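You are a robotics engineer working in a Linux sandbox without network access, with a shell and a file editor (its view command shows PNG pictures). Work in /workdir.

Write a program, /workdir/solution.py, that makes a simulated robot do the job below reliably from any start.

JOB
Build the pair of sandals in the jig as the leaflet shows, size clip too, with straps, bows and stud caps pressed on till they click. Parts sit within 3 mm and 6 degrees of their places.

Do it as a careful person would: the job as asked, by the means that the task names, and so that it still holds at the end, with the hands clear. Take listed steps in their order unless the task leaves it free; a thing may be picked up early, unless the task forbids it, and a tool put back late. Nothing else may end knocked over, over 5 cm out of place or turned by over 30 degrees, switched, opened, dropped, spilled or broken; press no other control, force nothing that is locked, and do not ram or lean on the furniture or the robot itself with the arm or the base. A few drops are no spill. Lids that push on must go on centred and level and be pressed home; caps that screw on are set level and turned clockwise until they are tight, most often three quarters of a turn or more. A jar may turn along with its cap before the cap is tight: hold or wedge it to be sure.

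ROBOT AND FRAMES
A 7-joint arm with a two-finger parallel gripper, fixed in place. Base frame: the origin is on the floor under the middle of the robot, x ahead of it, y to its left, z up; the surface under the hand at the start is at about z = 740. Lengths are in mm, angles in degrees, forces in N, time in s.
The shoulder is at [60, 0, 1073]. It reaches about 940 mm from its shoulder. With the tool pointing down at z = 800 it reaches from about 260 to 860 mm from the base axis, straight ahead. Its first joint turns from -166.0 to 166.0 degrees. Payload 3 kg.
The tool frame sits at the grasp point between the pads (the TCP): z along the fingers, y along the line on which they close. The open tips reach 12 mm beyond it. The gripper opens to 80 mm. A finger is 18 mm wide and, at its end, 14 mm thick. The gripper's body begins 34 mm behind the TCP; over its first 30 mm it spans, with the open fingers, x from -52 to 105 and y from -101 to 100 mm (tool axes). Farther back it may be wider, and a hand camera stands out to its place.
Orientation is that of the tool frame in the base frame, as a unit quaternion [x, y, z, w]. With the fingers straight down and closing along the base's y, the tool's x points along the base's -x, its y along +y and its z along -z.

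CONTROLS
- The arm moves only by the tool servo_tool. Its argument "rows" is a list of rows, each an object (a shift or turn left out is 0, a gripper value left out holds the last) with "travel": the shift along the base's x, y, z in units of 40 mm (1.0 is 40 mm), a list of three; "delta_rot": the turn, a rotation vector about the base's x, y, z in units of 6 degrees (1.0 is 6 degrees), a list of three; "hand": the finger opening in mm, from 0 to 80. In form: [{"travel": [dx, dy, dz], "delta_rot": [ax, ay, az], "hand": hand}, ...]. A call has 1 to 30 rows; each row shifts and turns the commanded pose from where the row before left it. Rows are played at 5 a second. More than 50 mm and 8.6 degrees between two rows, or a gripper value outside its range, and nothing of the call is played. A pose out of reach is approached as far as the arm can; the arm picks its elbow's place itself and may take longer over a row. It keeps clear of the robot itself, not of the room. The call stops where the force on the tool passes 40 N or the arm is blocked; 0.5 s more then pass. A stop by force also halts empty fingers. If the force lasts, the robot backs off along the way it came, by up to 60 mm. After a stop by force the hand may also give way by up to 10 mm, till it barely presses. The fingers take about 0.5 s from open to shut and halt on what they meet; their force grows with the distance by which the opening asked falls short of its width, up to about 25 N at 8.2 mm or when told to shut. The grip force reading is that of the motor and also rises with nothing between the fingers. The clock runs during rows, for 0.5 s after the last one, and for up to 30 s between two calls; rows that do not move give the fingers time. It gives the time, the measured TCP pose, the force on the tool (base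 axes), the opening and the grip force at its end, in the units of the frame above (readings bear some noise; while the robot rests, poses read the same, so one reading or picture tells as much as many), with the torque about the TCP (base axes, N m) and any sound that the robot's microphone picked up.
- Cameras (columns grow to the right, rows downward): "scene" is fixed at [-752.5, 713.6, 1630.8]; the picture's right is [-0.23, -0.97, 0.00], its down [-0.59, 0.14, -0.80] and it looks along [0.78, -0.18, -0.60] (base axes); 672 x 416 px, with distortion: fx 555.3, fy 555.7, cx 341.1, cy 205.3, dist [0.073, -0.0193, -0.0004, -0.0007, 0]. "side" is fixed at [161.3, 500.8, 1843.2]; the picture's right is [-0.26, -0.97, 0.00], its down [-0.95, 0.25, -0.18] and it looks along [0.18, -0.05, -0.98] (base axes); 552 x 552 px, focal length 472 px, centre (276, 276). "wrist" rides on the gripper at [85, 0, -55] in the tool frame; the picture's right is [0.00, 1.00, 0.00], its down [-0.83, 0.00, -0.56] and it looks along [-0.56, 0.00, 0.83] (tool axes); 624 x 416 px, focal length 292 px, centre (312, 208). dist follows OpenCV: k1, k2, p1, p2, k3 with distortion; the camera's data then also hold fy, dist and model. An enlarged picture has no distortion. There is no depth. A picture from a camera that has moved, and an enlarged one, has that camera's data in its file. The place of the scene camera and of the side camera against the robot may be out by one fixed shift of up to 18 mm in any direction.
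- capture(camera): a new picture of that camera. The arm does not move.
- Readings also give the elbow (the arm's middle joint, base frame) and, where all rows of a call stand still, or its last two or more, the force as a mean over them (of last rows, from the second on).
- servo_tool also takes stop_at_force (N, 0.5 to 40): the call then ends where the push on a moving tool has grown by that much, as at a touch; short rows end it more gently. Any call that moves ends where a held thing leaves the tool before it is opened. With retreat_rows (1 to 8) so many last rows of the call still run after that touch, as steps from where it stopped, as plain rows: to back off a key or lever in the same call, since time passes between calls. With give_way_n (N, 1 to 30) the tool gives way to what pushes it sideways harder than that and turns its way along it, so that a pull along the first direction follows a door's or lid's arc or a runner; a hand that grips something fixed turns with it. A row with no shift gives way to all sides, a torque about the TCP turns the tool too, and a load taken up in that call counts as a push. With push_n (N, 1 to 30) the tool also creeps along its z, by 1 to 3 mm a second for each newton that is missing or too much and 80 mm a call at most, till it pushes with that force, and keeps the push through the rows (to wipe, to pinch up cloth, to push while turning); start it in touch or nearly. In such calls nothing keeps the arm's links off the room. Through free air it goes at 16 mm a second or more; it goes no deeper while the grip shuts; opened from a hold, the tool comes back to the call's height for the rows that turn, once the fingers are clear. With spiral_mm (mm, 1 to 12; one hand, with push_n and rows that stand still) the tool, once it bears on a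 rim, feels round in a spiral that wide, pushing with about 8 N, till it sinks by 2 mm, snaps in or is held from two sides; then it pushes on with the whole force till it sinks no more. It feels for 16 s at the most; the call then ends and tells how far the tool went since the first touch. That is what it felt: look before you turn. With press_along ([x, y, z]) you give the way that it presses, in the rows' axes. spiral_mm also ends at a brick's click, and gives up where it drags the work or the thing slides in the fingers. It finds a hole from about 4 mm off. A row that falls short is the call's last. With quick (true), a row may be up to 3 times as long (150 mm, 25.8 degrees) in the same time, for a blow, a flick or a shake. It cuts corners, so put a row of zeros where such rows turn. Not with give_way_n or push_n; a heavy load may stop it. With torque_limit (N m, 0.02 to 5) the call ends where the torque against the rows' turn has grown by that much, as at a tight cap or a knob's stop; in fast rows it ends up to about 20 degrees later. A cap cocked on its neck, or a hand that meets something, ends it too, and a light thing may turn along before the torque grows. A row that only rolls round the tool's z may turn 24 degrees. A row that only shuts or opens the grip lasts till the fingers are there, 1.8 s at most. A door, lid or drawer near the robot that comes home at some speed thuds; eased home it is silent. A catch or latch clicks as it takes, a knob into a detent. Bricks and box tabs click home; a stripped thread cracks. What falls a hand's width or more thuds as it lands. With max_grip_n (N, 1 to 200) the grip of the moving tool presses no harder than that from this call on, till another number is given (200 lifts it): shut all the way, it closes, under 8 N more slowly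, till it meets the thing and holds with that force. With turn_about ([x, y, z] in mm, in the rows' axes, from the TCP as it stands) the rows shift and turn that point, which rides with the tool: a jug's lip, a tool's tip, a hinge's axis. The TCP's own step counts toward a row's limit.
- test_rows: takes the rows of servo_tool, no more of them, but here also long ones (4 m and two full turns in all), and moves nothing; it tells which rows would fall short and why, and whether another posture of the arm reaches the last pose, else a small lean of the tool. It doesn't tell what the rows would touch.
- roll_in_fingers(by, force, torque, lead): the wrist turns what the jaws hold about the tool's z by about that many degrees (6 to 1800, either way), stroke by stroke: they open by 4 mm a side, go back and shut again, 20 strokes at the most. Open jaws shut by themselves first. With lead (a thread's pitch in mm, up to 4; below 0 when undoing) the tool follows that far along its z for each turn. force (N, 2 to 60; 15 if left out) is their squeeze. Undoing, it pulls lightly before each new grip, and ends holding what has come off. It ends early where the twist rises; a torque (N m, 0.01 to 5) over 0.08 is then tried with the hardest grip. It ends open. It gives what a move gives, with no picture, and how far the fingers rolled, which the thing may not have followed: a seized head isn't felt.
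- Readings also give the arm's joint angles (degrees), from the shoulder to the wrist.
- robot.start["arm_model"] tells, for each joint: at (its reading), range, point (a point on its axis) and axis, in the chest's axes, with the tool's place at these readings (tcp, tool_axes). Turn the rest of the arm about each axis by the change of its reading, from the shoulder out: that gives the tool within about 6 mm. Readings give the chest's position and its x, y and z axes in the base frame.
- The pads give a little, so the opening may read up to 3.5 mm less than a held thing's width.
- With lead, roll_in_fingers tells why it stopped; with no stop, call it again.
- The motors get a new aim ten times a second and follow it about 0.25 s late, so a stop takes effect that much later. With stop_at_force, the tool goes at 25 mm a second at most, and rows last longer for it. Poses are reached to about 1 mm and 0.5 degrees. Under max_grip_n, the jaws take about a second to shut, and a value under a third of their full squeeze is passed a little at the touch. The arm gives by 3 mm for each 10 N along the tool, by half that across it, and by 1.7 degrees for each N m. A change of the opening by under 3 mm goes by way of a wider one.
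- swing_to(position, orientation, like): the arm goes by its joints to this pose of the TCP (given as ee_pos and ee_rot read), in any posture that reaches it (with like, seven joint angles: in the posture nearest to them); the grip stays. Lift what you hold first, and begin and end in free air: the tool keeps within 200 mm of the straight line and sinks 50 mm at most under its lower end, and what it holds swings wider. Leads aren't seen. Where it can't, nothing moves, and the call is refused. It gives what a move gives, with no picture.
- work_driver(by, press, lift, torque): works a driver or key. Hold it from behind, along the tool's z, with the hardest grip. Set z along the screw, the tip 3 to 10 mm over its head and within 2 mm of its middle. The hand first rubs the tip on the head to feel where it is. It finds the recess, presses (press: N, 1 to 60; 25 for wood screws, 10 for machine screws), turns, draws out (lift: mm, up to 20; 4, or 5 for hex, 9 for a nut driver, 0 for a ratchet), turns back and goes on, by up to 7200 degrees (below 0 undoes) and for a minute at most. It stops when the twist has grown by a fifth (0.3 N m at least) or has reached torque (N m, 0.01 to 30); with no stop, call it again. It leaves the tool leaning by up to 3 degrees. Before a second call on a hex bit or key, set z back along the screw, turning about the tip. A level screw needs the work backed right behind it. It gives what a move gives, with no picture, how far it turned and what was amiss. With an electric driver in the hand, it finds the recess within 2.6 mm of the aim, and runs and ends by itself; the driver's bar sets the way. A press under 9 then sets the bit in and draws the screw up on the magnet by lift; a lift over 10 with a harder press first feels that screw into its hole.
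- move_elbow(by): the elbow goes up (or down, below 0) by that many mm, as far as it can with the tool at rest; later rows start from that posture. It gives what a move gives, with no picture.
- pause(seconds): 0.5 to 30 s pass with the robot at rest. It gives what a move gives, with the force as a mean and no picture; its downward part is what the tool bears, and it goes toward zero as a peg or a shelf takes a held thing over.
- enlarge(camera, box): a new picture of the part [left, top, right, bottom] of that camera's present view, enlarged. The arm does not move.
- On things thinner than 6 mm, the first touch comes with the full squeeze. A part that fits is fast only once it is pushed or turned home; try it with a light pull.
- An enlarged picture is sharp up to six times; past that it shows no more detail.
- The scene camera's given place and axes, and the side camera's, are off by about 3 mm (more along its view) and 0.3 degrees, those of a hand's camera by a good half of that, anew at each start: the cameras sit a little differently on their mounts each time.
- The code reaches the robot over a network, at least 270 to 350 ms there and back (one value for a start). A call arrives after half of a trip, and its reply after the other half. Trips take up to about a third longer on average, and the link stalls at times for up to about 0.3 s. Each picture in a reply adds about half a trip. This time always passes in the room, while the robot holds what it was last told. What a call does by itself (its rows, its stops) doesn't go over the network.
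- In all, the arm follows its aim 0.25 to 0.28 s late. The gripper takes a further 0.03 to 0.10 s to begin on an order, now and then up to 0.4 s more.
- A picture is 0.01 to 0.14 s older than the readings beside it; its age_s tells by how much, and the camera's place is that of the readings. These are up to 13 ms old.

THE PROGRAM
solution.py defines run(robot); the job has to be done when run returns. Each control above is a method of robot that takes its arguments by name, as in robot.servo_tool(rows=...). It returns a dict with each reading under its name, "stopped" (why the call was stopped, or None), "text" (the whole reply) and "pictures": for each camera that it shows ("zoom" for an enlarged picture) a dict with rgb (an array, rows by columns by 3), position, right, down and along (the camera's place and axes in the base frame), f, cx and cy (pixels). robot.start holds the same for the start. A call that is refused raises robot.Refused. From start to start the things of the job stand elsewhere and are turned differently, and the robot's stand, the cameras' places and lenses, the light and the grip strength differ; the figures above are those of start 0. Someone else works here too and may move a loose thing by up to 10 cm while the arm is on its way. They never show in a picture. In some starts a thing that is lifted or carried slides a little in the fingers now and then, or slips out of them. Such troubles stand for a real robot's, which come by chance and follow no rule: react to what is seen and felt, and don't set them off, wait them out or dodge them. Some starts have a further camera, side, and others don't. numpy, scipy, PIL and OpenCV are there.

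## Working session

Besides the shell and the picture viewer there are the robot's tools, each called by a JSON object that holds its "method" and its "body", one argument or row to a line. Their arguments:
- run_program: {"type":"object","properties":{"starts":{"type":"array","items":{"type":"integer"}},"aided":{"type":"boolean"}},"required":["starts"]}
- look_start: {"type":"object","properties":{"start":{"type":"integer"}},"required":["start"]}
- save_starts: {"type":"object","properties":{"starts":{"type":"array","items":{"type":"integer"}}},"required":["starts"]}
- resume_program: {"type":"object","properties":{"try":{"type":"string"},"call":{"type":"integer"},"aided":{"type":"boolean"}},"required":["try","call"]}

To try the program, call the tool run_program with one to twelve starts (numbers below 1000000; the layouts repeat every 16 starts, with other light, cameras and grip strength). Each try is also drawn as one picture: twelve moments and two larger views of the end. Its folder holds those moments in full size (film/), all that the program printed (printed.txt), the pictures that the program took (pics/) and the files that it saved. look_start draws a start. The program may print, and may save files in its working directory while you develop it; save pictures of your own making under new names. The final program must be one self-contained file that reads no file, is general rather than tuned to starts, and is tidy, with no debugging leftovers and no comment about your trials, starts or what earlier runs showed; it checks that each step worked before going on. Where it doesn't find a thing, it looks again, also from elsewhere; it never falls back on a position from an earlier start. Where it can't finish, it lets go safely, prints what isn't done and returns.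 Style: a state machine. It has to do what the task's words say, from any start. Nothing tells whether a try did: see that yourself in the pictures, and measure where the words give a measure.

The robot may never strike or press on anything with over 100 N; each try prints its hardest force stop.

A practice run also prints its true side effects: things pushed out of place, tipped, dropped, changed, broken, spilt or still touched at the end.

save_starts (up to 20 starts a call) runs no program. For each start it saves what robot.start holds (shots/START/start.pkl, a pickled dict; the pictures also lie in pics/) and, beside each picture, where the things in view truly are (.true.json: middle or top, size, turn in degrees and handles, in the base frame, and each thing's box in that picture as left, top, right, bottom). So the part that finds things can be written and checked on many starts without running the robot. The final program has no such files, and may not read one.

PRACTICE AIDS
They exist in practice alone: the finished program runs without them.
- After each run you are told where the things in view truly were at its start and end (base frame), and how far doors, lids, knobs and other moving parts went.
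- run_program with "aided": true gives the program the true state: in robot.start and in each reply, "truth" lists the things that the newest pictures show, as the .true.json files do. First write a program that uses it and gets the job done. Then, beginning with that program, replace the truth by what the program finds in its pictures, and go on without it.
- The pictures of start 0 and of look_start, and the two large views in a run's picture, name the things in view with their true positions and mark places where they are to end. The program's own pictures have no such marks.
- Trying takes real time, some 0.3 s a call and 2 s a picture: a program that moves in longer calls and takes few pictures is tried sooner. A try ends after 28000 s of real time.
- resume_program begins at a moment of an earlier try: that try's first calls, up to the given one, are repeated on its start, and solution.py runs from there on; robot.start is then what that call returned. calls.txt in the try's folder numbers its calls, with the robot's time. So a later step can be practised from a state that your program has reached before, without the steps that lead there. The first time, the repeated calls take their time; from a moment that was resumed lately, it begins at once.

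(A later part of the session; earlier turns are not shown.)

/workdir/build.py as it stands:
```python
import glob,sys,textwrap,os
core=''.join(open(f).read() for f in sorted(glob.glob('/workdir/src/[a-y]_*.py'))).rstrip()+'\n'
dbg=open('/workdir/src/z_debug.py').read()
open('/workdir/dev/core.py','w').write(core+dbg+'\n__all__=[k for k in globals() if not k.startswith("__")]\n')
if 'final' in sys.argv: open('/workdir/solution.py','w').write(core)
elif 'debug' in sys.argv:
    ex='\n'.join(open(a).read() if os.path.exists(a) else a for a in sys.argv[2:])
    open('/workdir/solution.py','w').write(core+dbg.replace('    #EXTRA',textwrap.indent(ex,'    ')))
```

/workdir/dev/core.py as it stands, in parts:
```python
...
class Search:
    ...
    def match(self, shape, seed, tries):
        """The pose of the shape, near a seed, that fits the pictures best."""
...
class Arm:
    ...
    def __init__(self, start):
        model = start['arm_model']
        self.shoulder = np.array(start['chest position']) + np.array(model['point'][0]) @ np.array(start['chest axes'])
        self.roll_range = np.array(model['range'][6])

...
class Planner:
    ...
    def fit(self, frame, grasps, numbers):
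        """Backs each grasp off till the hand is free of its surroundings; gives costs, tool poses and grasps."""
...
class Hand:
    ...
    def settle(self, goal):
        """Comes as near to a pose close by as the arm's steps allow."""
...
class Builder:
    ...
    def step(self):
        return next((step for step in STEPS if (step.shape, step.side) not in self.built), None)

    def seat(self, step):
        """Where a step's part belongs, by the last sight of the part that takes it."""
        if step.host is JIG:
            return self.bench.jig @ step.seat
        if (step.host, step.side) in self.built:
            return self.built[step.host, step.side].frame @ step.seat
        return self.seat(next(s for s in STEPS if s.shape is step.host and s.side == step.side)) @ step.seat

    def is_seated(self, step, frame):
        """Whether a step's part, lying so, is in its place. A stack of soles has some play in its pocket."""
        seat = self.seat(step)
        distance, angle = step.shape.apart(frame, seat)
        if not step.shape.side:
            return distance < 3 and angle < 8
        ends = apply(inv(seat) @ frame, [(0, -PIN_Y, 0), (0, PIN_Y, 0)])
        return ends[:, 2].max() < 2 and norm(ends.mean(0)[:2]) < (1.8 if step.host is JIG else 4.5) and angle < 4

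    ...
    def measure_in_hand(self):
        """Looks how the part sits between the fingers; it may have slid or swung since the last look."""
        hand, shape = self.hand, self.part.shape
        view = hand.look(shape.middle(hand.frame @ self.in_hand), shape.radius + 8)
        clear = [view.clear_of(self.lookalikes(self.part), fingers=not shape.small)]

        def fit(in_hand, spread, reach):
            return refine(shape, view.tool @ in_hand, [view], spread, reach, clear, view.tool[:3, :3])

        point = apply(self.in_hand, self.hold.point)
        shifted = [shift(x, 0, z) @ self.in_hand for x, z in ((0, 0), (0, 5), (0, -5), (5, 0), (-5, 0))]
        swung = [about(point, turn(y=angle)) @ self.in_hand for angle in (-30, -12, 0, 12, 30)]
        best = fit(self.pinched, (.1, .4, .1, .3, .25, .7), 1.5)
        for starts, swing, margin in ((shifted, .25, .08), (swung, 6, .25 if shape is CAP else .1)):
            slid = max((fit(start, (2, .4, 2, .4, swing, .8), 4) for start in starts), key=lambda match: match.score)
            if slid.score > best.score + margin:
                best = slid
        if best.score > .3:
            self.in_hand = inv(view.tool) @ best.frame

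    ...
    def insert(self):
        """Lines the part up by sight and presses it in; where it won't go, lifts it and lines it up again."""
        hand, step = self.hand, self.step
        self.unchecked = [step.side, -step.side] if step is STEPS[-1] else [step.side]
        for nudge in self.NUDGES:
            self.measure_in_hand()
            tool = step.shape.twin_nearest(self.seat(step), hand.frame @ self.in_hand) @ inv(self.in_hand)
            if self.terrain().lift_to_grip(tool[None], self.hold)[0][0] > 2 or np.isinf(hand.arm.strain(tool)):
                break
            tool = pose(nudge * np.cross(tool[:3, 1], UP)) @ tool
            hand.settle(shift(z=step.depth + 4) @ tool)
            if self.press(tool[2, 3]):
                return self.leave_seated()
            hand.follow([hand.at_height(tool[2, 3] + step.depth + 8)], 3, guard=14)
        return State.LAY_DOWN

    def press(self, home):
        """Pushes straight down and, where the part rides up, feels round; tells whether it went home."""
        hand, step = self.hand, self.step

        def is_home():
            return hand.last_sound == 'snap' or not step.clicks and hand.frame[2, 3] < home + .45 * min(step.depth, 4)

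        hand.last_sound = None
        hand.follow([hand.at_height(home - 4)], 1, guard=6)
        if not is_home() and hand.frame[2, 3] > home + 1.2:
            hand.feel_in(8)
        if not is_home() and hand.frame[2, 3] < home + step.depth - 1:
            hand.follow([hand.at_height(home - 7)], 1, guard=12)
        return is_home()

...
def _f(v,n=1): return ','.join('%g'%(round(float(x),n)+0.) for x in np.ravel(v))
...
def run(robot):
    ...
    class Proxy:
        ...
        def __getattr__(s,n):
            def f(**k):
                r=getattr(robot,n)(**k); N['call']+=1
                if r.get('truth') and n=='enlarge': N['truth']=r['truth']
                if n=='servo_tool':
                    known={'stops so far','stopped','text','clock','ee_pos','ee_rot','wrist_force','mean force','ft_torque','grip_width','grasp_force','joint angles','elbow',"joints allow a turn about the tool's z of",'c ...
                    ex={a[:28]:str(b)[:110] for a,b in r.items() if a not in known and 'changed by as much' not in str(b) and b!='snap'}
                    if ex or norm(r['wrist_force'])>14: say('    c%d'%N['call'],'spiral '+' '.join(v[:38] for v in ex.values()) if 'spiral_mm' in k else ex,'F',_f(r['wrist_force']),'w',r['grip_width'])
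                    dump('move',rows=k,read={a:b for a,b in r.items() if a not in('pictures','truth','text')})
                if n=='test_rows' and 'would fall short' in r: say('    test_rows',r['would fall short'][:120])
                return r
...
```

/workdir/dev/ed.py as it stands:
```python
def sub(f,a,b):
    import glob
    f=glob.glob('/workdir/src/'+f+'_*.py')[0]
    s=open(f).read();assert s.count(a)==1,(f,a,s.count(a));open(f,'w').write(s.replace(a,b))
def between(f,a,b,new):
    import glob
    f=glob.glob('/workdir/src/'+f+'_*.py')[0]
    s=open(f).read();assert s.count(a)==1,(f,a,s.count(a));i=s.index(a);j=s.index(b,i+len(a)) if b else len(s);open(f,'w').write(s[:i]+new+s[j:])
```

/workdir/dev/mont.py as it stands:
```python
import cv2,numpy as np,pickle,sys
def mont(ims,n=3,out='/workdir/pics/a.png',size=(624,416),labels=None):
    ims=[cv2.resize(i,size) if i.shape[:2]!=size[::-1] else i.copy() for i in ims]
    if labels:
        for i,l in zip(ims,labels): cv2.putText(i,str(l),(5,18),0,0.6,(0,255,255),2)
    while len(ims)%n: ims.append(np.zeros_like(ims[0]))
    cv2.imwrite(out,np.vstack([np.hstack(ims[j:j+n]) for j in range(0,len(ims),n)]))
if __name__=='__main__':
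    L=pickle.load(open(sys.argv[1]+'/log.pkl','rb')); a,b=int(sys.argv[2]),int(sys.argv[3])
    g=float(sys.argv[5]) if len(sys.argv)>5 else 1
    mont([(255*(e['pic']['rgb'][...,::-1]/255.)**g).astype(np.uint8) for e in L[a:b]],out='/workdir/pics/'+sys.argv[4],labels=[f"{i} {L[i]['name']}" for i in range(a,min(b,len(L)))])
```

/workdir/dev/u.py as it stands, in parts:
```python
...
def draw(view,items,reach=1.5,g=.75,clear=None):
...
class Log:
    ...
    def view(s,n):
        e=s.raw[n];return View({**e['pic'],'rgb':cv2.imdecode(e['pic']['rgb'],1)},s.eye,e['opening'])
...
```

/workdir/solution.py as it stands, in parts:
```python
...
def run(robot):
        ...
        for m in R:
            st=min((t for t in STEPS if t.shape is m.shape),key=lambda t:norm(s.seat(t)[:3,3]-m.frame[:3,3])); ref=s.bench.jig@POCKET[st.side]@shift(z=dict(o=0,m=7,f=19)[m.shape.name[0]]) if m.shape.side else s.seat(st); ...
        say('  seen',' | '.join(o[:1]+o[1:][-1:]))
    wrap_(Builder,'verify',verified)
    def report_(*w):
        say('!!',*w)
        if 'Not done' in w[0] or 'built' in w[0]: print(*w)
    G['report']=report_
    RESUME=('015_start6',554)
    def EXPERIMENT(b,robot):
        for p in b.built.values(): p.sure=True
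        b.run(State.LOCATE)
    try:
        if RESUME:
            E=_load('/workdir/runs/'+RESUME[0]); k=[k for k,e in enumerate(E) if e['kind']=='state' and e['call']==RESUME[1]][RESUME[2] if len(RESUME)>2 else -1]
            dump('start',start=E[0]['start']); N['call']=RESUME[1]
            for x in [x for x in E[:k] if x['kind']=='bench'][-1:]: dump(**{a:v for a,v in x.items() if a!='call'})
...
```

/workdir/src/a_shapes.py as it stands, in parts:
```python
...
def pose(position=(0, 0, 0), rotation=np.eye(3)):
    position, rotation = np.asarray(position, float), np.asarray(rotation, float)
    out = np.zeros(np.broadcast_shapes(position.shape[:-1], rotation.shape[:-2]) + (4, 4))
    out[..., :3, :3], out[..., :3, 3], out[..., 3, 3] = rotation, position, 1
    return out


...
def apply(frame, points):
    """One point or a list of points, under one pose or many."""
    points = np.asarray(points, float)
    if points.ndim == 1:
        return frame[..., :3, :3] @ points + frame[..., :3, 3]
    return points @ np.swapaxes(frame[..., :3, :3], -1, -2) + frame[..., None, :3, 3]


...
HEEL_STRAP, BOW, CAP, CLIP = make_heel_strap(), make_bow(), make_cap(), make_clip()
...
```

View /workdir/runs/016_start6/film.png

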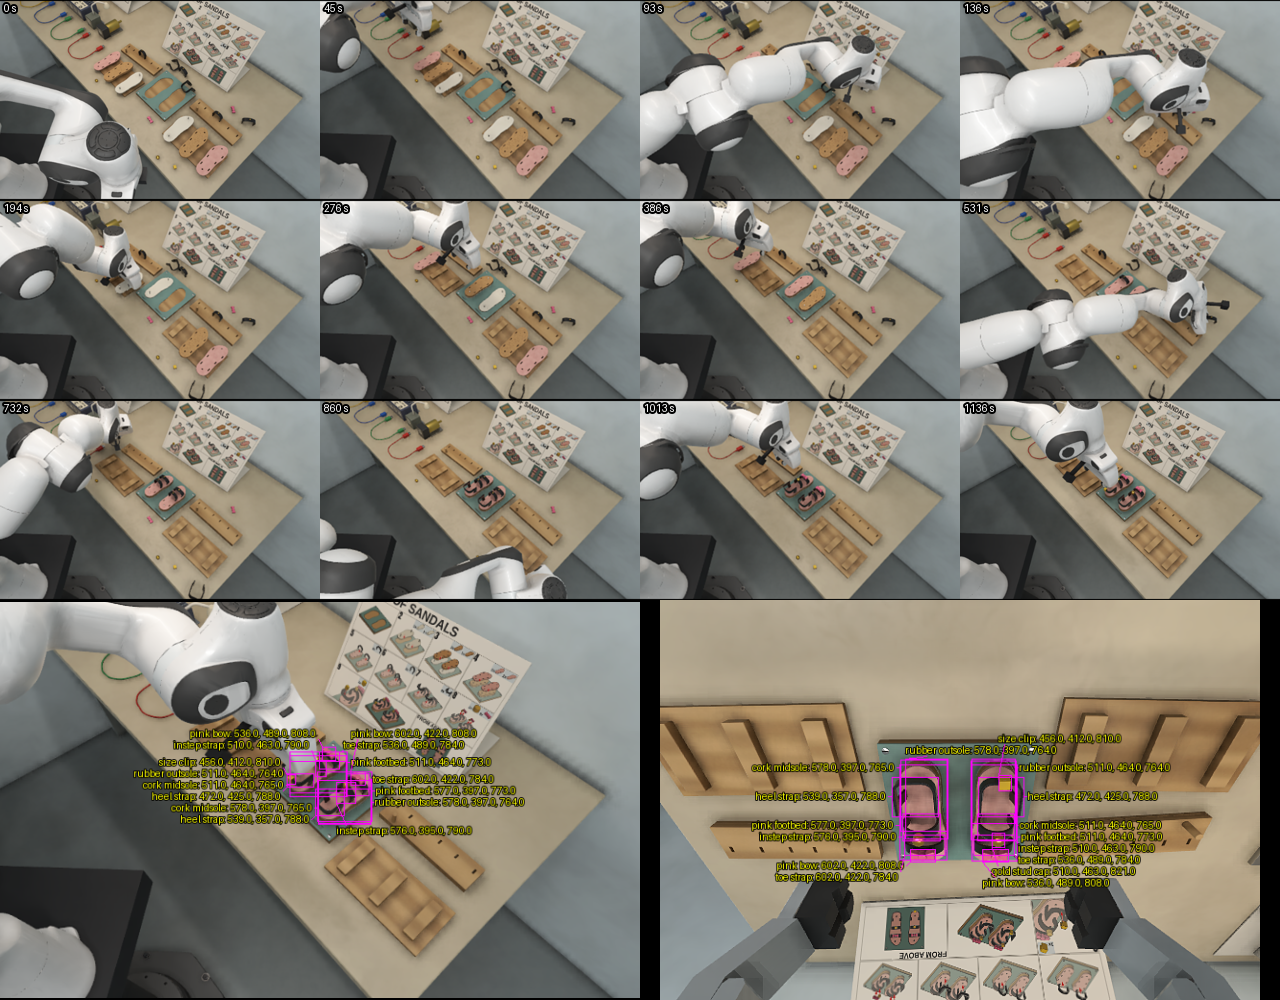

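```bash
cd /workdir; cat > dev/mv.py <<'E'
from u import *
L=Log(sys.argv[1]); a,b=map(int,sys.argv[2:4]); J=inv(L.jig)
for e in L.E:
    if e['kind']=='move' and a<=e['call']<=b:
        r=e['read']; k=e['rows']; tot=np.sum([x.get('travel',[0,0,0]) for x in k['rows']],0)*40
        print('c%d'%e['call'],len(k['rows']),_f(J[:3,:3]@tot),{a:b for a,b in k.items() if a not in('rows','press_along')},'->',_f(apply(J,r['ee_pos'])),'F',_f(J[:3,:3]@r['wrist_force']),'w',r['grip_width'],r.get('heard') or '',(r['stopped'] or '')[:60],'t',r['clock'])
E
python3 dev/mv.py 016_start6 636 642; python3 - <<'E'
import sys;sys.path.insert(0,'/workdir/dev')
from u import *
L=Log('016_start6'); ims=[draw(L.view(n),[]) for n in (21,22,23,24)]
print(glob.glob('/workdir/pics/*eaf*'))
mont(ims,4,size=(468,312))
E
```

```text
c636 8 -54.5,6.2,-9 {} -> -45,-78.5,100.9 F 0,0,-0.1 w 10.7   t 1106.6
c638 2 -2.1,0.7,-9 {} -> -46,-77.2,92.6 F 1.9,0.6,-0.1 w 10.7   t 1108.4
c639 2 -1.4,0,-1 {} -> -47.4,-77.5,91.6 F 0.4,-0.8,0.6 w 10.7   t 1109.6
c640 20 0,0,-18 {'stop_at_force': 6} -> -49.3,-76.5,77.8 F 0.9,-0.9,1.1 w 10.7  stopped in row 19: the force on the tool changed by as much  t 1114.2
c641 2 0,0,0 {} -> -49.3,-76.5,77.8 F -0.3,0,-0.3 w 21.7   t 1115.6
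c642 4 0,0,30 {} -> -49.4,-76.8,107.7 F -0.2,-0.2,-0.1 w 21.7   t 1117.2
[]
```

View /workdir/pics/a.png

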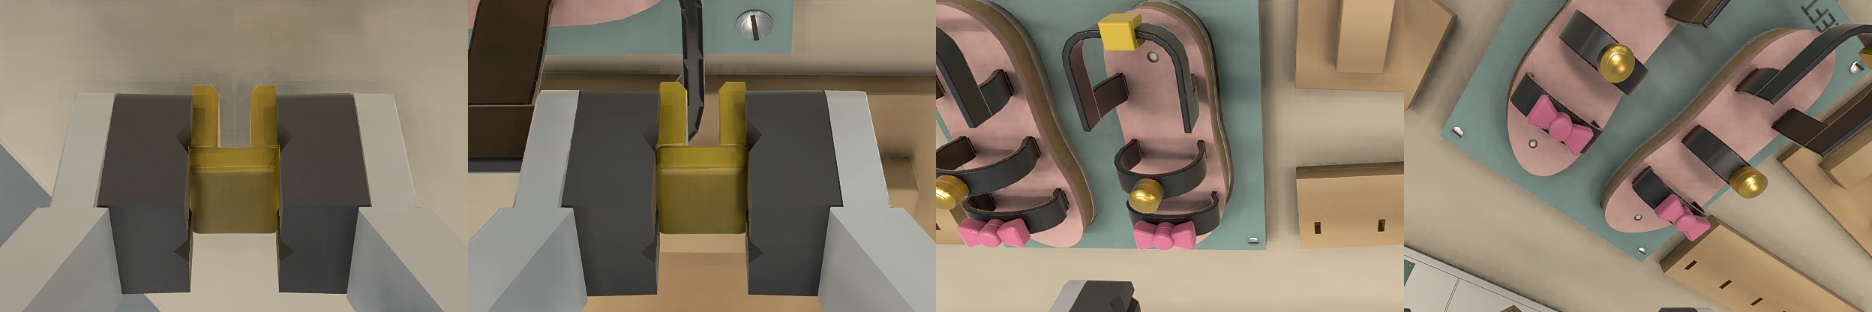

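```bash
cd /workdir; python3 - <<'E'
import sys;sys.path.insert(0,'/workdir/dev')
from u import *
L=Log('016_start6')
for e in L.E:
    if e['kind']=='move' and 633<=e['call']<=643: r=e['read']; print(e['call'],len(e['rows']['rows']),r['joint angles'],r['elbow'],r['ee_pos'],r['clock'])
print(L.start['arm_model']['range'])
# lateral drift in all straight guarded pushes, and errors of small moves
for run in ['015_start6','015_start15','015_start14','016_start6']:
    L=Log(run); M=[e for e in L.E if e['kind']=='move']; D=[];S=[]
    for a,b in zip(M,M[1:]):
        tot=np.sum([x.get('travel',[0,0,0]) for x in b['rows']['rows']],0)*40; d=np.subtract(b['read']['ee_pos'],a['read']['ee_pos'])
        if b['rows'].get('stop_at_force')==6 and norm(tot[:2])<.01 and len(b['rows']['rows'])>9: D.append(norm(d[:2]))
        if len(b['rows'])==1 and 0<norm(tot)<12 and not a['read']['stopped']: S.append(norm((d-tot)[:2]))
    print(run,np.sort(D)[::-1][:8],np.median(D),'|',np.sort(S)[::-1][:8],np.median(S))
E
```

```text
635 30 [13.6, 25.7, 26.8, 122.8, -25.0, 36.8, -43.1] [249.0, 83.3, 1324.9] [492.1, 365.4, 850.7] 1104.1
636 8 [14.9, 28.7, 31.2, 121.5, -32.9, 37.8, -64.3] [256.6, 95.6, 1315.7] [457.8, 407.3, 841.1] 1106.6
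638 2 [15.5, 29.8, 30.6, 121.1, -33.9, 37.2, -64.0] [261.9, 98.8, 1311.0] [458.0, 408.9, 832.8] 1108.4
639 2 [15.6, 30.0, 30.6, 121.1, -34.1, 37.1, -64.2] [258.5, 97.6, 1310.1] [456.8, 409.7, 831.8] 1109.6
640 20 [16.7, 31.8, 29.4, 120.5, -35.6, 36.1, -62.9] [267.8, 104.5, 1302.1] [456.2, 411.8, 818.0] 1114.2
641 2 [16.7, 31.8, 29.4, 120.5, -35.6, 36.1, -62.9] [267.8, 104.5, 1302.1] [456.2, 411.8, 818.0] 1115.6
642 4 [14.8, 28.1, 31.9, 121.3, -32.3, 38.6, -65.3] [252.0, 94.0, 1320.4] [455.9, 411.6, 847.9] 1117.2
643 17 [30.6, 24.7, 23.0, 111.5, -13.1, 46.4, 15.1] [215.0, 130.5, 1328.1] [438.4, 488.4, 914.5] 1121.5
[[-164.0, 164.0], [-99.0, 99.0], [-164.0, 164.0], [6.0, 174.0], [-164.0, 164.0], [-33.0, 179.0], [-209.0, 119.0]]
015_start6 [1.64 1.43 1.42 1.26 1.04 1.03 1.03 1.  ] 0.7280109889280377 | [2.67 1.64 1.49 1.17 1.17 1.14 1.14 1.1 ] 0.44721359549998335
015_start15 [1.6  1.34 1.34 1.3  1.1  0.92 0.91 0.81] 0.754517978259333 | [2.28 1.3  1.26 1.12 1.12 1.1  1.06 1.03] 0.5830951894845359
015_start14 [1.75 1.44 1.22 1.2  1.12 1.1  1.   0.9 ] 0.95 | [1.78 1.3  1.3  1.28 1.25 1.21 1.21 1.2 ] 0.509901951359283
016_start6 [2.18 0.42 0.32] 0.4242640687119044 | [1.58 1.5  1.35 1.26 1.03 1.   0.42 0.41] 0.9999999999999603
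```

```bash
cd /workdir; python3 - <<'E'
import sys; sys.path.insert(0,'dev')
from ed import *
sub('e',"""            slid = max((fit(start, (2, .4, 2, .4, swing, .8), 4) for start in starts), key=lambda match: match.score)
""","""            spread = (slide, .4, slide, .4, swing, .8)
            slid = max((fit(start, spread, 4) for start in starts), key=lambda match: match.score)
""")
sub('e',"""        for starts, swing, margin in""","""        slide = .2 if shape.small else 2
        for starts, swing, margin in""")
sub('e',"""            if self.press(tool[2, 3]):
                return""","""            if self.press(tool[2, 3]):
                if step.shape is CLIP:
                    hand.settle(pose(self.seat(step)[:3, 0] * self.astray(step)) @ hand.frame)
                return""")
sub('e',"""    def press(self, home):""","""    def astray(self, step):
        \"\"\"How far the held part has yet to go across the sandal to be in the middle of its seat.\"\"\"
        return -(inv(self.seat(step)) @ self.hand.frame @ self.in_hand)[0, 3]

    def press(self, home):""")
sub('e',"return distance < 3 and angle < 8","return distance < 3 and angle < 8 if step.clicks else distance < 2 and angle < 5")
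E
python3 build.py debug
```

```text
(no output)
```

{"method": "run_program", "body": {
  "starts": [16,17,18,19,20,21,23,30],
  "aided": true
}}

```text
start 16: the program ran to its end; ended at 2054 s after 2255 calls; force stops 12, the hardest at 41 N; side effects: sandal instep r on the floor; pressed on fitting bench with the arm or base; picture: runs/017_start16/film.png
truly, at the start (base frame, mm): rubber outsole middle [377.0, 278.0, 772.0], turned -51.0 degrees; cork midsole middle [43.0, 601.0, 766.0], turned -44.0 degrees; pink footbed middle [490.0, 138.0, 762.0], turned -51.0 degrees; rubber outsole middle [107.0, 539.0, 772.0], turned -44.0 degrees; cork midsole middle [434.0, 208.0, 766.0], turned -51.0 degrees; pink footbed middle [-23.0, 664.0, 762.0], turned -44.0 degrees; size clip middle [171.0, 356.0, 747.0], turned 12.0 degrees; heel strap middle [341.0, 639.0, 748.0], turned 24.0 degrees; instep strap middle [165.0, 698.0, 774.0], turned -45.0 degrees; toe strap middle [280.0, 817.0, 762.0], turned -109.0 degrees; pink bow middle [-26.0, 514.0, 745.0], turned -176.0 degrees; gold stud cap middle [-103.0, 587.0, 746.0], turned -131.0 degrees; heel strap middle [703.0, 394.0, 748.0], turned -115.0 degrees; instep strap middle [525.0, 337.0, 774.0], turned -45.0 degrees; toe strap middle [533.0, 435.0, 762.0], turned -71.0 degrees; pink bow middle [460.0, 513.0, 745.0], turned -60.0 degrees
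truly, at the end (base frame, mm): rubber outsole middle [264.0, 500.0, 766.0], turned -44.0 degrees; cork midsole middle [264.0, 499.0, 767.0], turned -44.0 degrees; pink footbed middle [264.0, 500.0, 775.0], turned -44.0 degrees; rubber outsole middle [330.0, 433.0, 764.0], turned -44.0 degrees; cork midsole middle [331.0, 433.0, 765.0], turned -44.0 degrees; pink footbed middle [331.0, 433.0, 773.0], turned -44.0 degrees; size clip middle [171.0, 356.0, 747.0], turned 12.0 degrees; heel strap middle [224.0, 461.0, 790.0], turned -44.0 degrees; instep strap middle [261.0, 499.0, 794.0], turned -44.0 degrees; toe strap middle [355.0, 458.0, 784.0], turned -44.0 degrees; pink bow middle [355.0, 458.0, 808.0], turned 133.0 degrees; gold stud cap middle [-140.0, 601.0, 746.0], turned -95.0 degrees; heel strap middle [293.0, 393.0, 788.0], turned -44.0 degrees; instep strap middle [192.0, -198.0, 23.0], turned 100.0 degrees; toe strap middle [287.0, 526.0, 787.0], turned -44.0 degrees; pink bow middle [287.0, 527.0, 811.0], turned -44.0 degrees
Not done: right instep strap, right stud cap, left size clip

start 17: the program ran to its end; ended at 1142 s after 631 calls; force stops 0; side effects: none; picture: runs/017_start17/film.png
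truly, at the start (base frame, mm): rubber outsole middle [630.0, 85.0, 772.0], turned -41.0 degrees; cork midsole middle [339.0, 379.0, 766.0], turned -39.0 degrees; pink footbed middle [766.0, -33.0, 762.0], turned -41.0 degrees; rubber outsole middle [409.0, 323.0, 772.0], turned -39.0 degrees; cork midsole middle [698.0, 27.0, 766.0], turned -41.0 degrees; pink footbed middle [269.0, 435.0, 762.0], turned -39.0 degrees; size clip middle [658.0, 365.0, 747.0], turned -45.0 degrees; heel strap middle [527.0, 507.0, 748.0], turned -78.0 degrees; instep strap middle [448.0, 486.0, 774.0], turned -45.0 degrees; toe strap middle [611.0, 460.0, 762.0], turned 146.0 degrees; pink bow middle [455.0, 168.0, 745.0], turned -120.0 degrees; gold stud cap middle [262.0, 305.0, 746.0], turned -100.0 degrees; heel strap middle [728.0, 258.0, 750.0], turned -172.0 degrees; instep strap middle [808.0, 125.0, 774.0], turned -45.0 degrees; toe strap middle [893.0, 190.0, 762.0], turned 23.0 degrees; pink bow middle [663.0, -90.0, 745.0], turned 107.0 degrees
truly, at the end (base frame, mm): rubber outsole middle [546.0, 287.0, 764.0], turned -45.0 degrees; cork midsole middle [545.0, 287.0, 765.0], turned -45.0 degrees; pink footbed middle [545.0, 287.0, 773.0], turned -45.0 degrees; rubber outsole middle [614.0, 220.0, 764.0], turned -45.0 degrees; cork midsole middle [614.0, 220.0, 765.0], turned -45.0 degrees; pink footbed middle [614.0, 220.0, 773.0], turned -45.0 degrees; size clip middle [492.0, 234.0, 810.0], turned 135.0 degrees; heel strap middle [506.0, 248.0, 788.0], turned -45.0 degrees; instep strap middle [544.0, 286.0, 790.0], turned -45.0 degrees; toe strap middle [570.0, 312.0, 784.0], turned 135.0 degrees; pink bow middle [570.0, 312.0, 808.0], turned 134.0 degrees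; gold stud cap middle [613.0, 218.0, 821.0], turned -100.0 degrees; heel strap middle [575.0, 181.0, 788.0], turned -45.0 degrees; instep strap middle [613.0, 218.0, 790.0], turned -46.0 degrees; toe strap middle [639.0, 244.0, 784.0], turned 134.0 degrees; pink bow middle [639.0, 244.0, 808.0], turned 134.0 degrees
Both sandals are built.

start 18: the program ran to its end; ended at 1186 s after 683 calls; force stops 0; side effects: none; picture: runs/017_start18/film.png
truly, at the start (base frame, mm): rubber outsole middle [650.0, 194.0, 772.0], turned -50.0 degrees; cork midsole middle [314.0, 547.0, 766.0], turned -44.0 degrees; pink footbed middle [767.0, 56.0, 762.0], turned -50.0 degrees; rubber outsole middle [379.0, 485.0, 772.0], turned -44.0 degrees; cork midsole middle [709.0, 125.0, 766.0], turned -50.0 degrees; pink footbed middle [248.0, 609.0, 762.0], turned -44.0 degrees; size clip middle [701.0, 541.0, 747.0], turned 15.0 degrees; heel strap middle [509.0, 671.0, 748.0], turned -74.0 degrees; instep strap middle [451.0, 630.0, 774.0], turned -44.0 degrees; toe strap middle [257.0, 428.0, 762.0], turned 58.0 degrees; pink bow middle [485.0, 232.0, 745.0], turned -130.0 degrees; gold stud cap middle [598.0, 242.0, 746.0], turned -146.0 degrees; heel strap middle [818.0, 398.0, 748.0], turned 146.0 degrees; instep strap middle [792.0, 257.0, 774.0], turned -45.0 degrees; toe strap middle [875.0, 328.0, 762.0], turned -66.0 degrees; pink bow middle [409.0, 385.0, 745.0], turned 75.0 degrees
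truly, at the end (base frame, mm): rubber outsole middle [545.0, 429.0, 764.0], turned -46.0 degrees; cork midsole middle [545.0, 429.0, 765.0], turned -46.0 degrees; pink footbed middle [545.0, 429.0, 773.0], turned -46.0 degrees; rubber outsole middle [614.0, 362.0, 764.0], turned -46.0 degrees; cork midsole middle [614.0, 362.0, 765.0], turned -46.0 degrees; pink footbed middle [614.0, 363.0, 773.0], turned -46.0 degrees; size clip middle [490.0, 376.0, 810.0], turned 134.0 degrees; heel strap middle [505.0, 391.0, 788.0], turned -46.0 degrees; instep strap middle [544.0, 428.0, 790.0], turned -46.0 degrees; toe strap middle [570.0, 453.0, 784.0], turned -46.0 degrees; pink bow middle [639.0, 387.0, 808.0], turned 134.0 degrees; gold stud cap middle [544.0, 428.0, 820.0], turned 60.0 degrees; heel strap middle [575.0, 324.0, 788.0], turned -46.0 degrees; instep strap middle [613.0, 361.0, 790.0], turned -46.0 degrees; toe strap middle [639.0, 387.0, 784.0], turned -46.0 degrees; pink bow middle [570.0, 453.0, 808.0], turned 134.0 degrees
Both sandals are built.

start 19: the program ran to its end; ended at 1389 s after 803 calls; force stops 1, the hardest at 57 N; side effects: none; picture: runs/017_start19/film.png
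truly, at the start (base frame, mm): rubber outsole middle [538.0, 320.0, 772.0], turned -44.0 degrees; cork midsole middle [182.0, 594.0, 766.0], turned -43.0 degrees; pink footbed middle [668.0, 195.0, 762.0], turned -44.0 degrees; rubber outsole middle [248.0, 534.0, 772.0], turned -43.0 degrees; cork midsole middle [603.0, 258.0, 766.0], turned -44.0 degrees; pink footbed middle [116.0, 655.0, 762.0], turned -43.0 degrees; size clip middle [476.0, 238.0, 747.0], turned 115.0 degrees; heel strap middle [383.0, 713.0, 748.0], turned 134.0 degrees; instep strap middle [298.0, 726.0, 774.0], turned -46.0 degrees; toe strap middle [499.0, 699.0, 762.0], turned 155.0 degrees; pink bow middle [411.0, 322.0, 745.0], turned -37.0 degrees; gold stud cap middle [309.0, 402.0, 746.0], turned -149.0 degrees; heel strap middle [679.0, 507.0, 748.0], turned -117.0 degrees; instep strap middle [721.0, 370.0, 774.0], turned -44.0 degrees; toe strap middle [744.0, 438.0, 762.0], turned -10.0 degrees; pink bow middle [349.0, 356.0, 745.0], turned 113.0 degrees
truly, at the end (base frame, mm): rubber outsole middle [439.0, 536.0, 764.0], turned -45.0 degrees; cork midsole middle [438.0, 536.0, 765.0], turned -45.0 degrees; pink footbed middle [438.0, 536.0, 773.0], turned -45.0 degrees; rubber outsole middle [503.0, 468.0, 766.0], turned -46.0 degrees; cork midsole middle [503.0, 468.0, 768.0], turned -46.0 degrees; pink footbed middle [504.0, 468.0, 776.0], turned -46.0 degrees; size clip middle [476.0, 238.0, 747.0], turned 115.0 degrees; heel strap middle [399.0, 497.0, 788.0], turned -45.0 degrees; instep strap middle [566.0, 260.0, 755.0], turned -59.0 degrees; toe strap middle [529.0, 492.0, 786.0], turned -46.0 degrees; pink bow middle [531.0, 491.0, 810.0], turned -46.0 degrees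; gold stud cap middle [309.0, 402.0, 746.0], turned -149.0 degrees; heel strap middle [466.0, 429.0, 792.0], turned -45.0 degrees; instep strap middle [503.0, 466.0, 793.0], turned -45.0 degrees; toe strap middle [463.0, 561.0, 784.0], turned -45.0 degrees; pink bow middle [463.0, 561.0, 808.0], turned 135.0 degrees
Not done: left instep strap, left stud cap, right stud cap, left size clip

start 20: the program ran to its end; ended at 1014 s after 604 calls; force stops 0; side effects: none; picture: runs/017_start20/film.png
truly, at the start (base frame, mm): rubber outsole middle [528.0, 330.0, 772.0], turned -44.0 degrees; cork midsole middle [218.0, 628.0, 766.0], turned -47.0 degrees; pink footbed middle [657.0, 205.0, 762.0], turned -44.0 degrees; rubber outsole middle [279.0, 563.0, 772.0], turned -47.0 degrees; cork midsole middle [592.0, 268.0, 766.0], turned -44.0 degrees; pink footbed middle [156.0, 694.0, 762.0], turned -47.0 degrees; size clip middle [417.0, 249.0, 747.0], turned -127.0 degrees; heel strap middle [375.0, 814.0, 748.0], turned 44.0 degrees; instep strap middle [340.0, 714.0, 774.0], turned -48.0 degrees; toe strap middle [337.0, 415.0, 762.0], turned -56.0 degrees; pink bow middle [571.0, 609.0, 745.0], turned -67.0 degrees; gold stud cap middle [159.0, 515.0, 746.0], turned 118.0 degrees; heel strap middle [701.0, 461.0, 748.0], turned -44.0 degrees; instep strap middle [710.0, 361.0, 774.0], turned -44.0 degrees; toe strap middle [504.0, 179.0, 762.0], turned -133.0 degrees; pink bow middle [416.0, 358.0, 745.0], turned -85.0 degrees
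truly, at the end (base frame, mm): rubber outsole middle [441.0, 535.0, 764.0], turned -45.0 degrees; cork midsole middle [442.0, 535.0, 765.0], turned -45.0 degrees; pink footbed middle [442.0, 535.0, 773.0], turned -45.0 degrees; rubber outsole middle [509.0, 468.0, 764.0], turned -45.0 degrees; cork midsole middle [509.0, 468.0, 765.0], turned -45.0 degrees; pink footbed middle [509.0, 468.0, 773.0], turned -45.0 degrees; size clip middle [389.0, 481.0, 810.0], turned -44.0 degrees; heel strap middle [470.0, 429.0, 788.0], turned -45.0 degrees; instep strap middle [440.0, 534.0, 790.0], turned -45.0 degrees; toe strap middle [466.0, 560.0, 784.0], turned -45.0 degrees; pink bow middle [466.0, 560.0, 808.0], turned 134.0 degrees; gold stud cap middle [440.0, 534.0, 821.0], turned 171.0 degrees; heel strap middle [402.0, 496.0, 788.0], turned -45.0 degrees; instep strap middle [508.0, 467.0, 790.0], turned -44.0 degrees; toe strap middle [534.0, 493.0, 784.0], turned -45.0 degrees; pink bow middle [534.0, 493.0, 808.0], turned -46.0 degrees
Both sandals are built.

start 21: the program ran to its end; ended at 1182 s after 690 calls; force stops 1, the hardest at 40 N; side effects: none; picture: runs/017_start21/film.png
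truly, at the start (base frame, mm): rubber outsole middle [581.0, 204.0, 772.0], turned -45.0 degrees; cork midsole middle [285.0, 519.0, 766.0], turned -43.0 degrees; pink footbed middle [708.0, 76.0, 762.0], turned -45.0 degrees; rubber outsole middle [351.0, 458.0, 772.0], turned -43.0 degrees; cork midsole middle [644.0, 140.0, 766.0], turned -45.0 degrees; pink footbed middle [219.0, 580.0, 762.0], turned -43.0 degrees; size clip middle [584.0, 484.0, 747.0], turned -130.0 degrees; heel strap middle [358.0, 799.0, 748.0], turned -116.0 degrees; instep strap middle [377.0, 627.0, 774.0], turned -45.0 degrees; toe strap middle [591.0, 554.0, 762.0], turned 163.0 degrees; pink bow middle [471.0, 620.0, 745.0], turned -79.0 degrees; gold stud cap middle [564.0, 54.0, 746.0], turned 2.0 degrees; heel strap middle [679.0, 437.0, 748.0], turned -46.0 degrees; instep strap middle [721.0, 272.0, 774.0], turned -45.0 degrees; toe strap middle [879.0, 329.0, 762.0], turned -72.0 degrees; pink bow middle [360.0, 229.0, 745.0], turned -96.0 degrees
truly, at the end (base frame, mm): rubber outsole middle [475.0, 429.0, 764.0], turned -45.0 degrees; cork midsole middle [475.0, 428.0, 765.0], turned -45.0 degrees; pink footbed middle [475.0, 428.0, 773.0], turned -45.0 degrees; rubber outsole middle [543.0, 361.0, 764.0], turned -46.0 degrees; cork midsole middle [543.0, 360.0, 765.0], turned -46.0 degrees; pink footbed middle [543.0, 360.0, 773.0], turned -46.0 degrees; size clip middle [421.0, 374.0, 810.0], turned -45.0 degrees; heel strap middle [503.0, 322.0, 788.0], turned -46.0 degrees; instep strap middle [473.0, 427.0, 790.0], turned -46.0 degrees; toe strap middle [500.0, 453.0, 784.0], turned 135.0 degrees; pink bow middle [500.0, 453.0, 808.0], turned -45.0 degrees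; gold stud cap middle [542.0, 359.0, 821.0], turned 35.0 degrees; heel strap middle [436.0, 389.0, 788.0], turned -45.0 degrees; instep strap middle [542.0, 359.0, 790.0], turned -46.0 degrees; toe strap middle [568.0, 385.0, 784.0], turned 134.0 degrees; pink bow middle [568.0, 385.0, 808.0], turned 135.0 degrees
Both sandals are built.

start 23: the program ran to its end; ended at 1710 s after 924 calls; force stops 0; side effects: none; picture: runs/017_start23/film.png
truly, at the start (base frame, mm): rubber outsole middle [505.0, 224.0, 772.0], turned -46.0 degrees; cork midsole middle [182.0, 532.0, 766.0], turned -49.0 degrees; pink footbed middle [629.0, 94.0, 762.0], turned -46.0 degrees; rubber outsole middle [241.0, 465.0, 772.0], turned -49.0 degrees; cork midsole middle [567.0, 159.0, 766.0], turned -46.0 degrees; pink footbed middle [123.0, 600.0, 762.0], turned -49.0 degrees; size clip middle [535.0, 511.0, 747.0], turned 95.0 degrees; heel strap middle [303.0, 750.0, 748.0], turned 49.0 degrees; instep strap middle [318.0, 614.0, 774.0], turned -42.0 degrees; toe strap middle [396.0, 739.0, 762.0], turned 63.0 degrees; pink bow middle [330.0, 287.0, 745.0], turned -64.0 degrees; gold stud cap middle [69.0, 471.0, 746.0], turned 121.0 degrees; heel strap middle [836.0, 247.0, 748.0], turned 114.0 degrees; instep strap middle [671.0, 279.0, 774.0], turned -49.0 degrees; toe strap middle [793.0, 315.0, 762.0], turned 122.0 degrees; pink bow middle [248.0, 329.0, 745.0], turned -159.0 degrees
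truly, at the end (base frame, mm): rubber outsole middle [406.0, 427.0, 766.0], turned -49.0 degrees; cork midsole middle [406.0, 427.0, 767.0], turned -50.0 degrees; pink footbed middle [406.0, 427.0, 775.0], turned -50.0 degrees; rubber outsole middle [471.0, 362.0, 764.0], turned -45.0 degrees; cork midsole middle [471.0, 361.0, 765.0], turned -45.0 degrees; pink footbed middle [471.0, 361.0, 773.0], turned -45.0 degrees; size clip middle [413.0, 246.0, 745.0], turned 155.0 degrees; heel strap middle [363.0, 392.0, 789.0], turned -50.0 degrees; instep strap middle [403.0, 427.0, 792.0], turned -49.0 degrees; toe strap middle [432.0, 450.0, 787.0], turned 130.0 degrees; pink bow middle [431.0, 451.0, 810.0], turned -52.0 degrees; gold stud cap middle [470.0, 360.0, 821.0], turned 62.0 degrees; heel strap middle [432.0, 322.0, 788.0], turned -45.0 degrees; instep strap middle [470.0, 360.0, 790.0], turned -45.0 degrees; toe strap middle [496.0, 386.0, 784.0], turned -45.0 degrees; pink bow middle [496.0, 386.0, 808.0], turned 135.0 degrees
Not done: left size clip

start 30: the program ran to its end; ended at 1313 s after 735 calls; force stops 40, the hardest at 55 N; side effects: none; picture: runs/017_start30/film.png
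truly, at the start (base frame, mm): rubber outsole middle [265.0, 323.0, 772.0], turned -45.0 degrees; cork midsole middle [-29.0, 683.0, 766.0], turned -44.0 degrees; pink footbed middle [392.0, 196.0, 762.0], turned -45.0 degrees; rubber outsole middle [36.0, 621.0, 772.0], turned -44.0 degrees; cork midsole middle [328.0, 260.0, 766.0], turned -45.0 degrees; pink footbed middle [-95.0, 745.0, 762.0], turned -44.0 degrees; size clip middle [354.0, 571.0, 747.0], turned -54.0 degrees; heel strap middle [251.0, 642.0, 755.0], turned -40.0 degrees; instep strap middle [130.0, 810.0, 774.0], turned -27.0 degrees; toe strap middle [64.0, 479.0, 762.0], turned -26.0 degrees; pink bow middle [-26.0, 538.0, 745.0], turned 55.0 degrees; gold stud cap middle [361.0, 661.0, 746.0], turned 111.0 degrees; heel strap middle [585.0, 444.0, 748.0], turned -14.0 degrees; instep strap middle [433.0, 411.0, 774.0], turned -46.0 degrees; toe strap middle [516.0, 275.0, 762.0], turned -123.0 degrees; pink bow middle [391.0, 521.0, 745.0], turned -36.0 degrees
truly, at the end (base frame, mm): rubber outsole middle [191.0, 571.0, 764.0], turned -44.0 degrees; cork midsole middle [191.0, 571.0, 765.0], turned -44.0 degrees; pink footbed middle [191.0, 571.0, 773.0], turned -44.0 degrees; rubber outsole middle [259.0, 503.0, 764.0], turned -46.0 degrees; cork midsole middle [259.0, 502.0, 765.0], turned -46.0 degrees; pink footbed middle [259.0, 502.0, 773.0], turned -46.0 degrees; size clip middle [354.0, 571.0, 747.0], turned -54.0 degrees; heel strap middle [152.0, 531.0, 788.0], turned -45.0 degrees; instep strap middle [189.0, 569.0, 790.0], turned 136.0 degrees; toe strap middle [215.0, 596.0, 784.0], turned -44.0 degrees; pink bow middle [215.0, 596.0, 808.0], turned 135.0 degrees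; gold stud cap middle [361.0, 661.0, 746.0], turned 111.0 degrees; heel strap middle [220.0, 464.0, 788.0], turned -46.0 degrees; instep strap middle [258.0, 501.0, 790.0], turned -46.0 degrees; toe strap middle [412.0, 607.0, 762.0], turned 157.0 degrees; pink bow middle [402.0, 533.0, 745.0], turned 157.0 degrees
Not done: right bow, left stud cap, right stud cap, left size clip
```

```bash
cd /workdir; cat > dev/s.sh <<'E'
#!/bin/bash
# summary of anomalies
for r in "$@"; do echo "== $r"; awk '/^\[c/{c=$1$2} /LOCATE/{w=$4" "$5} /!!|press False|stops so far|Traceback|Error|^end|passed its limit/{print c,w":",$0}' /workdir/runs/$r/out.txt | cut -c1-${W:-150} | head -${N:-14}; done
E
chmod +x dev/s.sh; dev/s.sh 017_start{16,17,18,19,20,21,23,30}
```

```text
== 017_start16
[c224v66] right footbed: !! The right footbed is not in its place.
[c433v126] right heel:     c444 {'stopped in row 1': 'the force on the tool passed its limit at 40 N (the readings are from after the stop); the comma
[c601v166] right stud:   press False pop aim -1,-0.6,8.2/0.1,-0.1,0.3 end -0.3,-1,0.3/-0.2,0.1,0.2
[c601v166] right stud:   press False  aim -1,0,8.1/-0.2,0,-0.3 end -0.1,-0.3,0.2/-0.5,0,-0.1
[c601v166] right stud:   press False  aim 0.2,-2,8.8/-0.3,0,0.3 end 0.2,-1.4,0.3/-0.5,0.2,0.4
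[c601v166] right stud:   press False  aim -0.4,1.5,7.8/-0.1,-0.2,-0.3 end -0.4,2,-0.1/-0.4,-0.1,-0.3
[c628v170] right stud:     c632 {'heard': 'pop, pop', 'stopped in row 9': 'the force on the tool passed its limit at 41 N (the readings are from after
[c628v170] right stud: !! lay_down: the arm was stopped
[c643v173] right stud: !! The right instep strap is not in its place.
[c648v175] right instep: !! The instep strap is not where it was seen.
[c693v192] right instep: !! lay_down: the arm was stopped
[c734v193] right instep: !! lay_down: the arm was stopped
[c772v194] right instep:     c810 {'out of reach, approached as ': 'row 16 (row 16: joint 2, 7 at its end (1 is at the shoulder); short by 22.0 mm and
[c772v194] right instep: !! lay_down: the arm was stopped
== 017_start17
[c630v176] left size: !! Both sandals are built.
[c630v176] left size: end 836s calls 631
== 017_start18
[c94v34] right outsole: !! The right outsole is not in its place.
[c615v177] left size: !! pick: the fingers met something
[c682v198] left size: !! Both sandals are built.
[c682v198] left size: end 867s calls 683
== 017_start19
[c204v63] right footbed: !! pick: the fingers met something
[c300v93] left toe:   press False  aim 0,0,18/0.1,-0.1,0.2 end -0.4,-0.9,0.3/0.1,-0.1,0.2
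[c300v93] left toe:   press False  aim 0.6,0.3,17.7/0.1,0,0.4 end 0.6,-0.7,1/0,0,-0.2
[c300v93] left toe:   press False  aim -0.6,-1.7,17.8/0,0.1,0.3 end 0,-1,0.8/0,0.1,0.3
[c300v93] left toe:   press False  aim -0.1,1.3,18.6/0,0,0.2 end 1.2,0.4,0.3/0,0,0.2
[c636v176] left stud:   press False pop aim 0.2,-0.1,8.1/-0.2,0,0.1 end 0.8,-2.3,0.6/0.2,-0.1,0.1
[c636v176] left stud:   press False  aim 0.7,1.1,7.1/0.2,0,0.1 end 0.5,0.4,0.4/-0.2,0,0
[c636v176] left stud:   press False  aim -0.1,-1.5,8.5/-0.3,0,0 end -0.1,-1.4,0.3/-0.5,0,0.1
[c636v176] left stud:   press False  aim 0.6,1.3,8.2/-0.3,-0.1,0.1 end 1,0.6,0.2/-0.2,-0.2,0.1
[c659v180] left stud:     c663 {'heard': 'pop, pop', 'stopped in row 20': 'the force on the tool passed its limit at 57 N (the readings are from after
[c659v180] left stud: !! lay_down: the arm was stopped
[c675v183] left stud: !! The left instep strap is not in its place.
[c680v185] left instep: !! The instep strap is not where it was seen.
[c712v201] left instep: !! There is no way to grip the instep strap as it lies.
== 017_start20
[c603v173] left size: !! Both sandals are built.
[c603v173] left size: end 712s calls 604
== 017_start21
[c58v25] left outsole:     c62 spiral [-2.6, -1.4, -1.8] the force on the tool passed its limit F -0.4,1.4,0.8 w 49.2
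[c168v55] left footbed: !! pick: the fingers met something
[c644v180] left size: !! The left size clip is not in its place.
[c689v194] left size: !! Both sandals are built.
[c689v194] left size: end 871s calls 690
== 017_start23
[c66v27] left outsole: !! The left outsole is not in its place.
[c680v185] left size: !! The size clip has moved.
[c685v186] left size: !! The size clip is not where it was seen.
[c731v204] left size:   press False  aim 0.7,-0.2,14.6/0.2,0.2,-0.2 end 4.3,-2.3,8.8/-0.1,0,-0.1
[c731v204] left size:   press False  aim -0.2,0.8,14.6/0.5,0,0 end -0.1,3.1,8.7/0.3,-0.2,-0.1
[c731v204] left size:   press False  aim 1.7,0.2,14.6/0,-0.1,0 end -0.2,-2.1,8/-0.1,-0.3,0
[c731v204] left size:   press False  aim -1.7,0.7,14.7/0.3,-0.2,-0.1 end -4.4,2.5,9.1/-0.1,-0.2,0.1
[c799v219] left size:   press False  aim 0.6,-0.4,14.2/-0.1,0,-0.2 end 3.4,-1.3,10.4/0,0.2,-0.1
[c799v219] left size:   press False  aim 0.6,-0.3,13.7/0.2,-0.3,-0.4 end -2,1.3,11.3/0.1,-0.3,-0.4
[c799v219] left size:   press False  aim -0.2,0,14.6/0.1,0.1,0.1 end -3.8,1.8,11.2/0,-0.1,0
[c799v219] left size:   press False  aim 1.8,0.5,14.6/0,-0.1,-0.2 end -0.6,2,11.2/0,-0.1,-0.2
[c823v223] left size: !! lay_down: it slipped from the fingers
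[c863v241] left size: !! There is no way to grip the size clip as it lies.
[c869v244] left size: !! There is no way to grip the size clip as it lies.
== 017_start30
[c462v134] left bow: !! The bow has moved.
[c500v143] right bow: !! The bow is not where it was seen.
[c545v161] right bow:   press False pop aim -0.3,0.2,8.7/-0.1,0.1,0.2 end 0.7,-0.8,0.5/-0.1,0.3,0.2
[c545v161] right bow:   press False  aim -0.1,0.5,8.8/-0.1,-0.3,0 end -0.3,0,0.8/0,-0.2,0
[c545v161] right bow:   press False  aim 0.7,-1.8,8.6/-0.1,-0.2,0 end 0.6,-1.9,1.1/-0.2,0,0.1
[c545v161] right bow:   press False  aim -0.6,1.8,7.8/-0.1,0.1,-0.1 end 0.2,1.2,0.6/0,0.2,-0.1
[c568v165] right bow:     c572 {'stopped in row 12': 'the force on the tool passed its limit at 55 N (the readings are from after the stop); the comma
[c568v165] right bow: !! lay_down: the arm was stopped
[c574v166] right bow:     c577 {'stopped in row 4': 'the force on the tool passed its limit at 51 N (the readings are from after the stop); the comman
[c574v166] right bow: !! lay_down: the arm was stopped
[c579v167] right bow:     c581 {'stopped in row 10': 'the force on the tool passed its limit at 40 N (the readings are from after the stop); the comma
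[c579v167] right bow: !! lay_down: the arm was stopped
[c583v168] right bow:     c585 {'stopped in row 11': 'the force on the tool passed its limit at 40 N (the readings are from after the stop); the comma
[c583v168] right bow: !! lay_down: the arm was stopped
```

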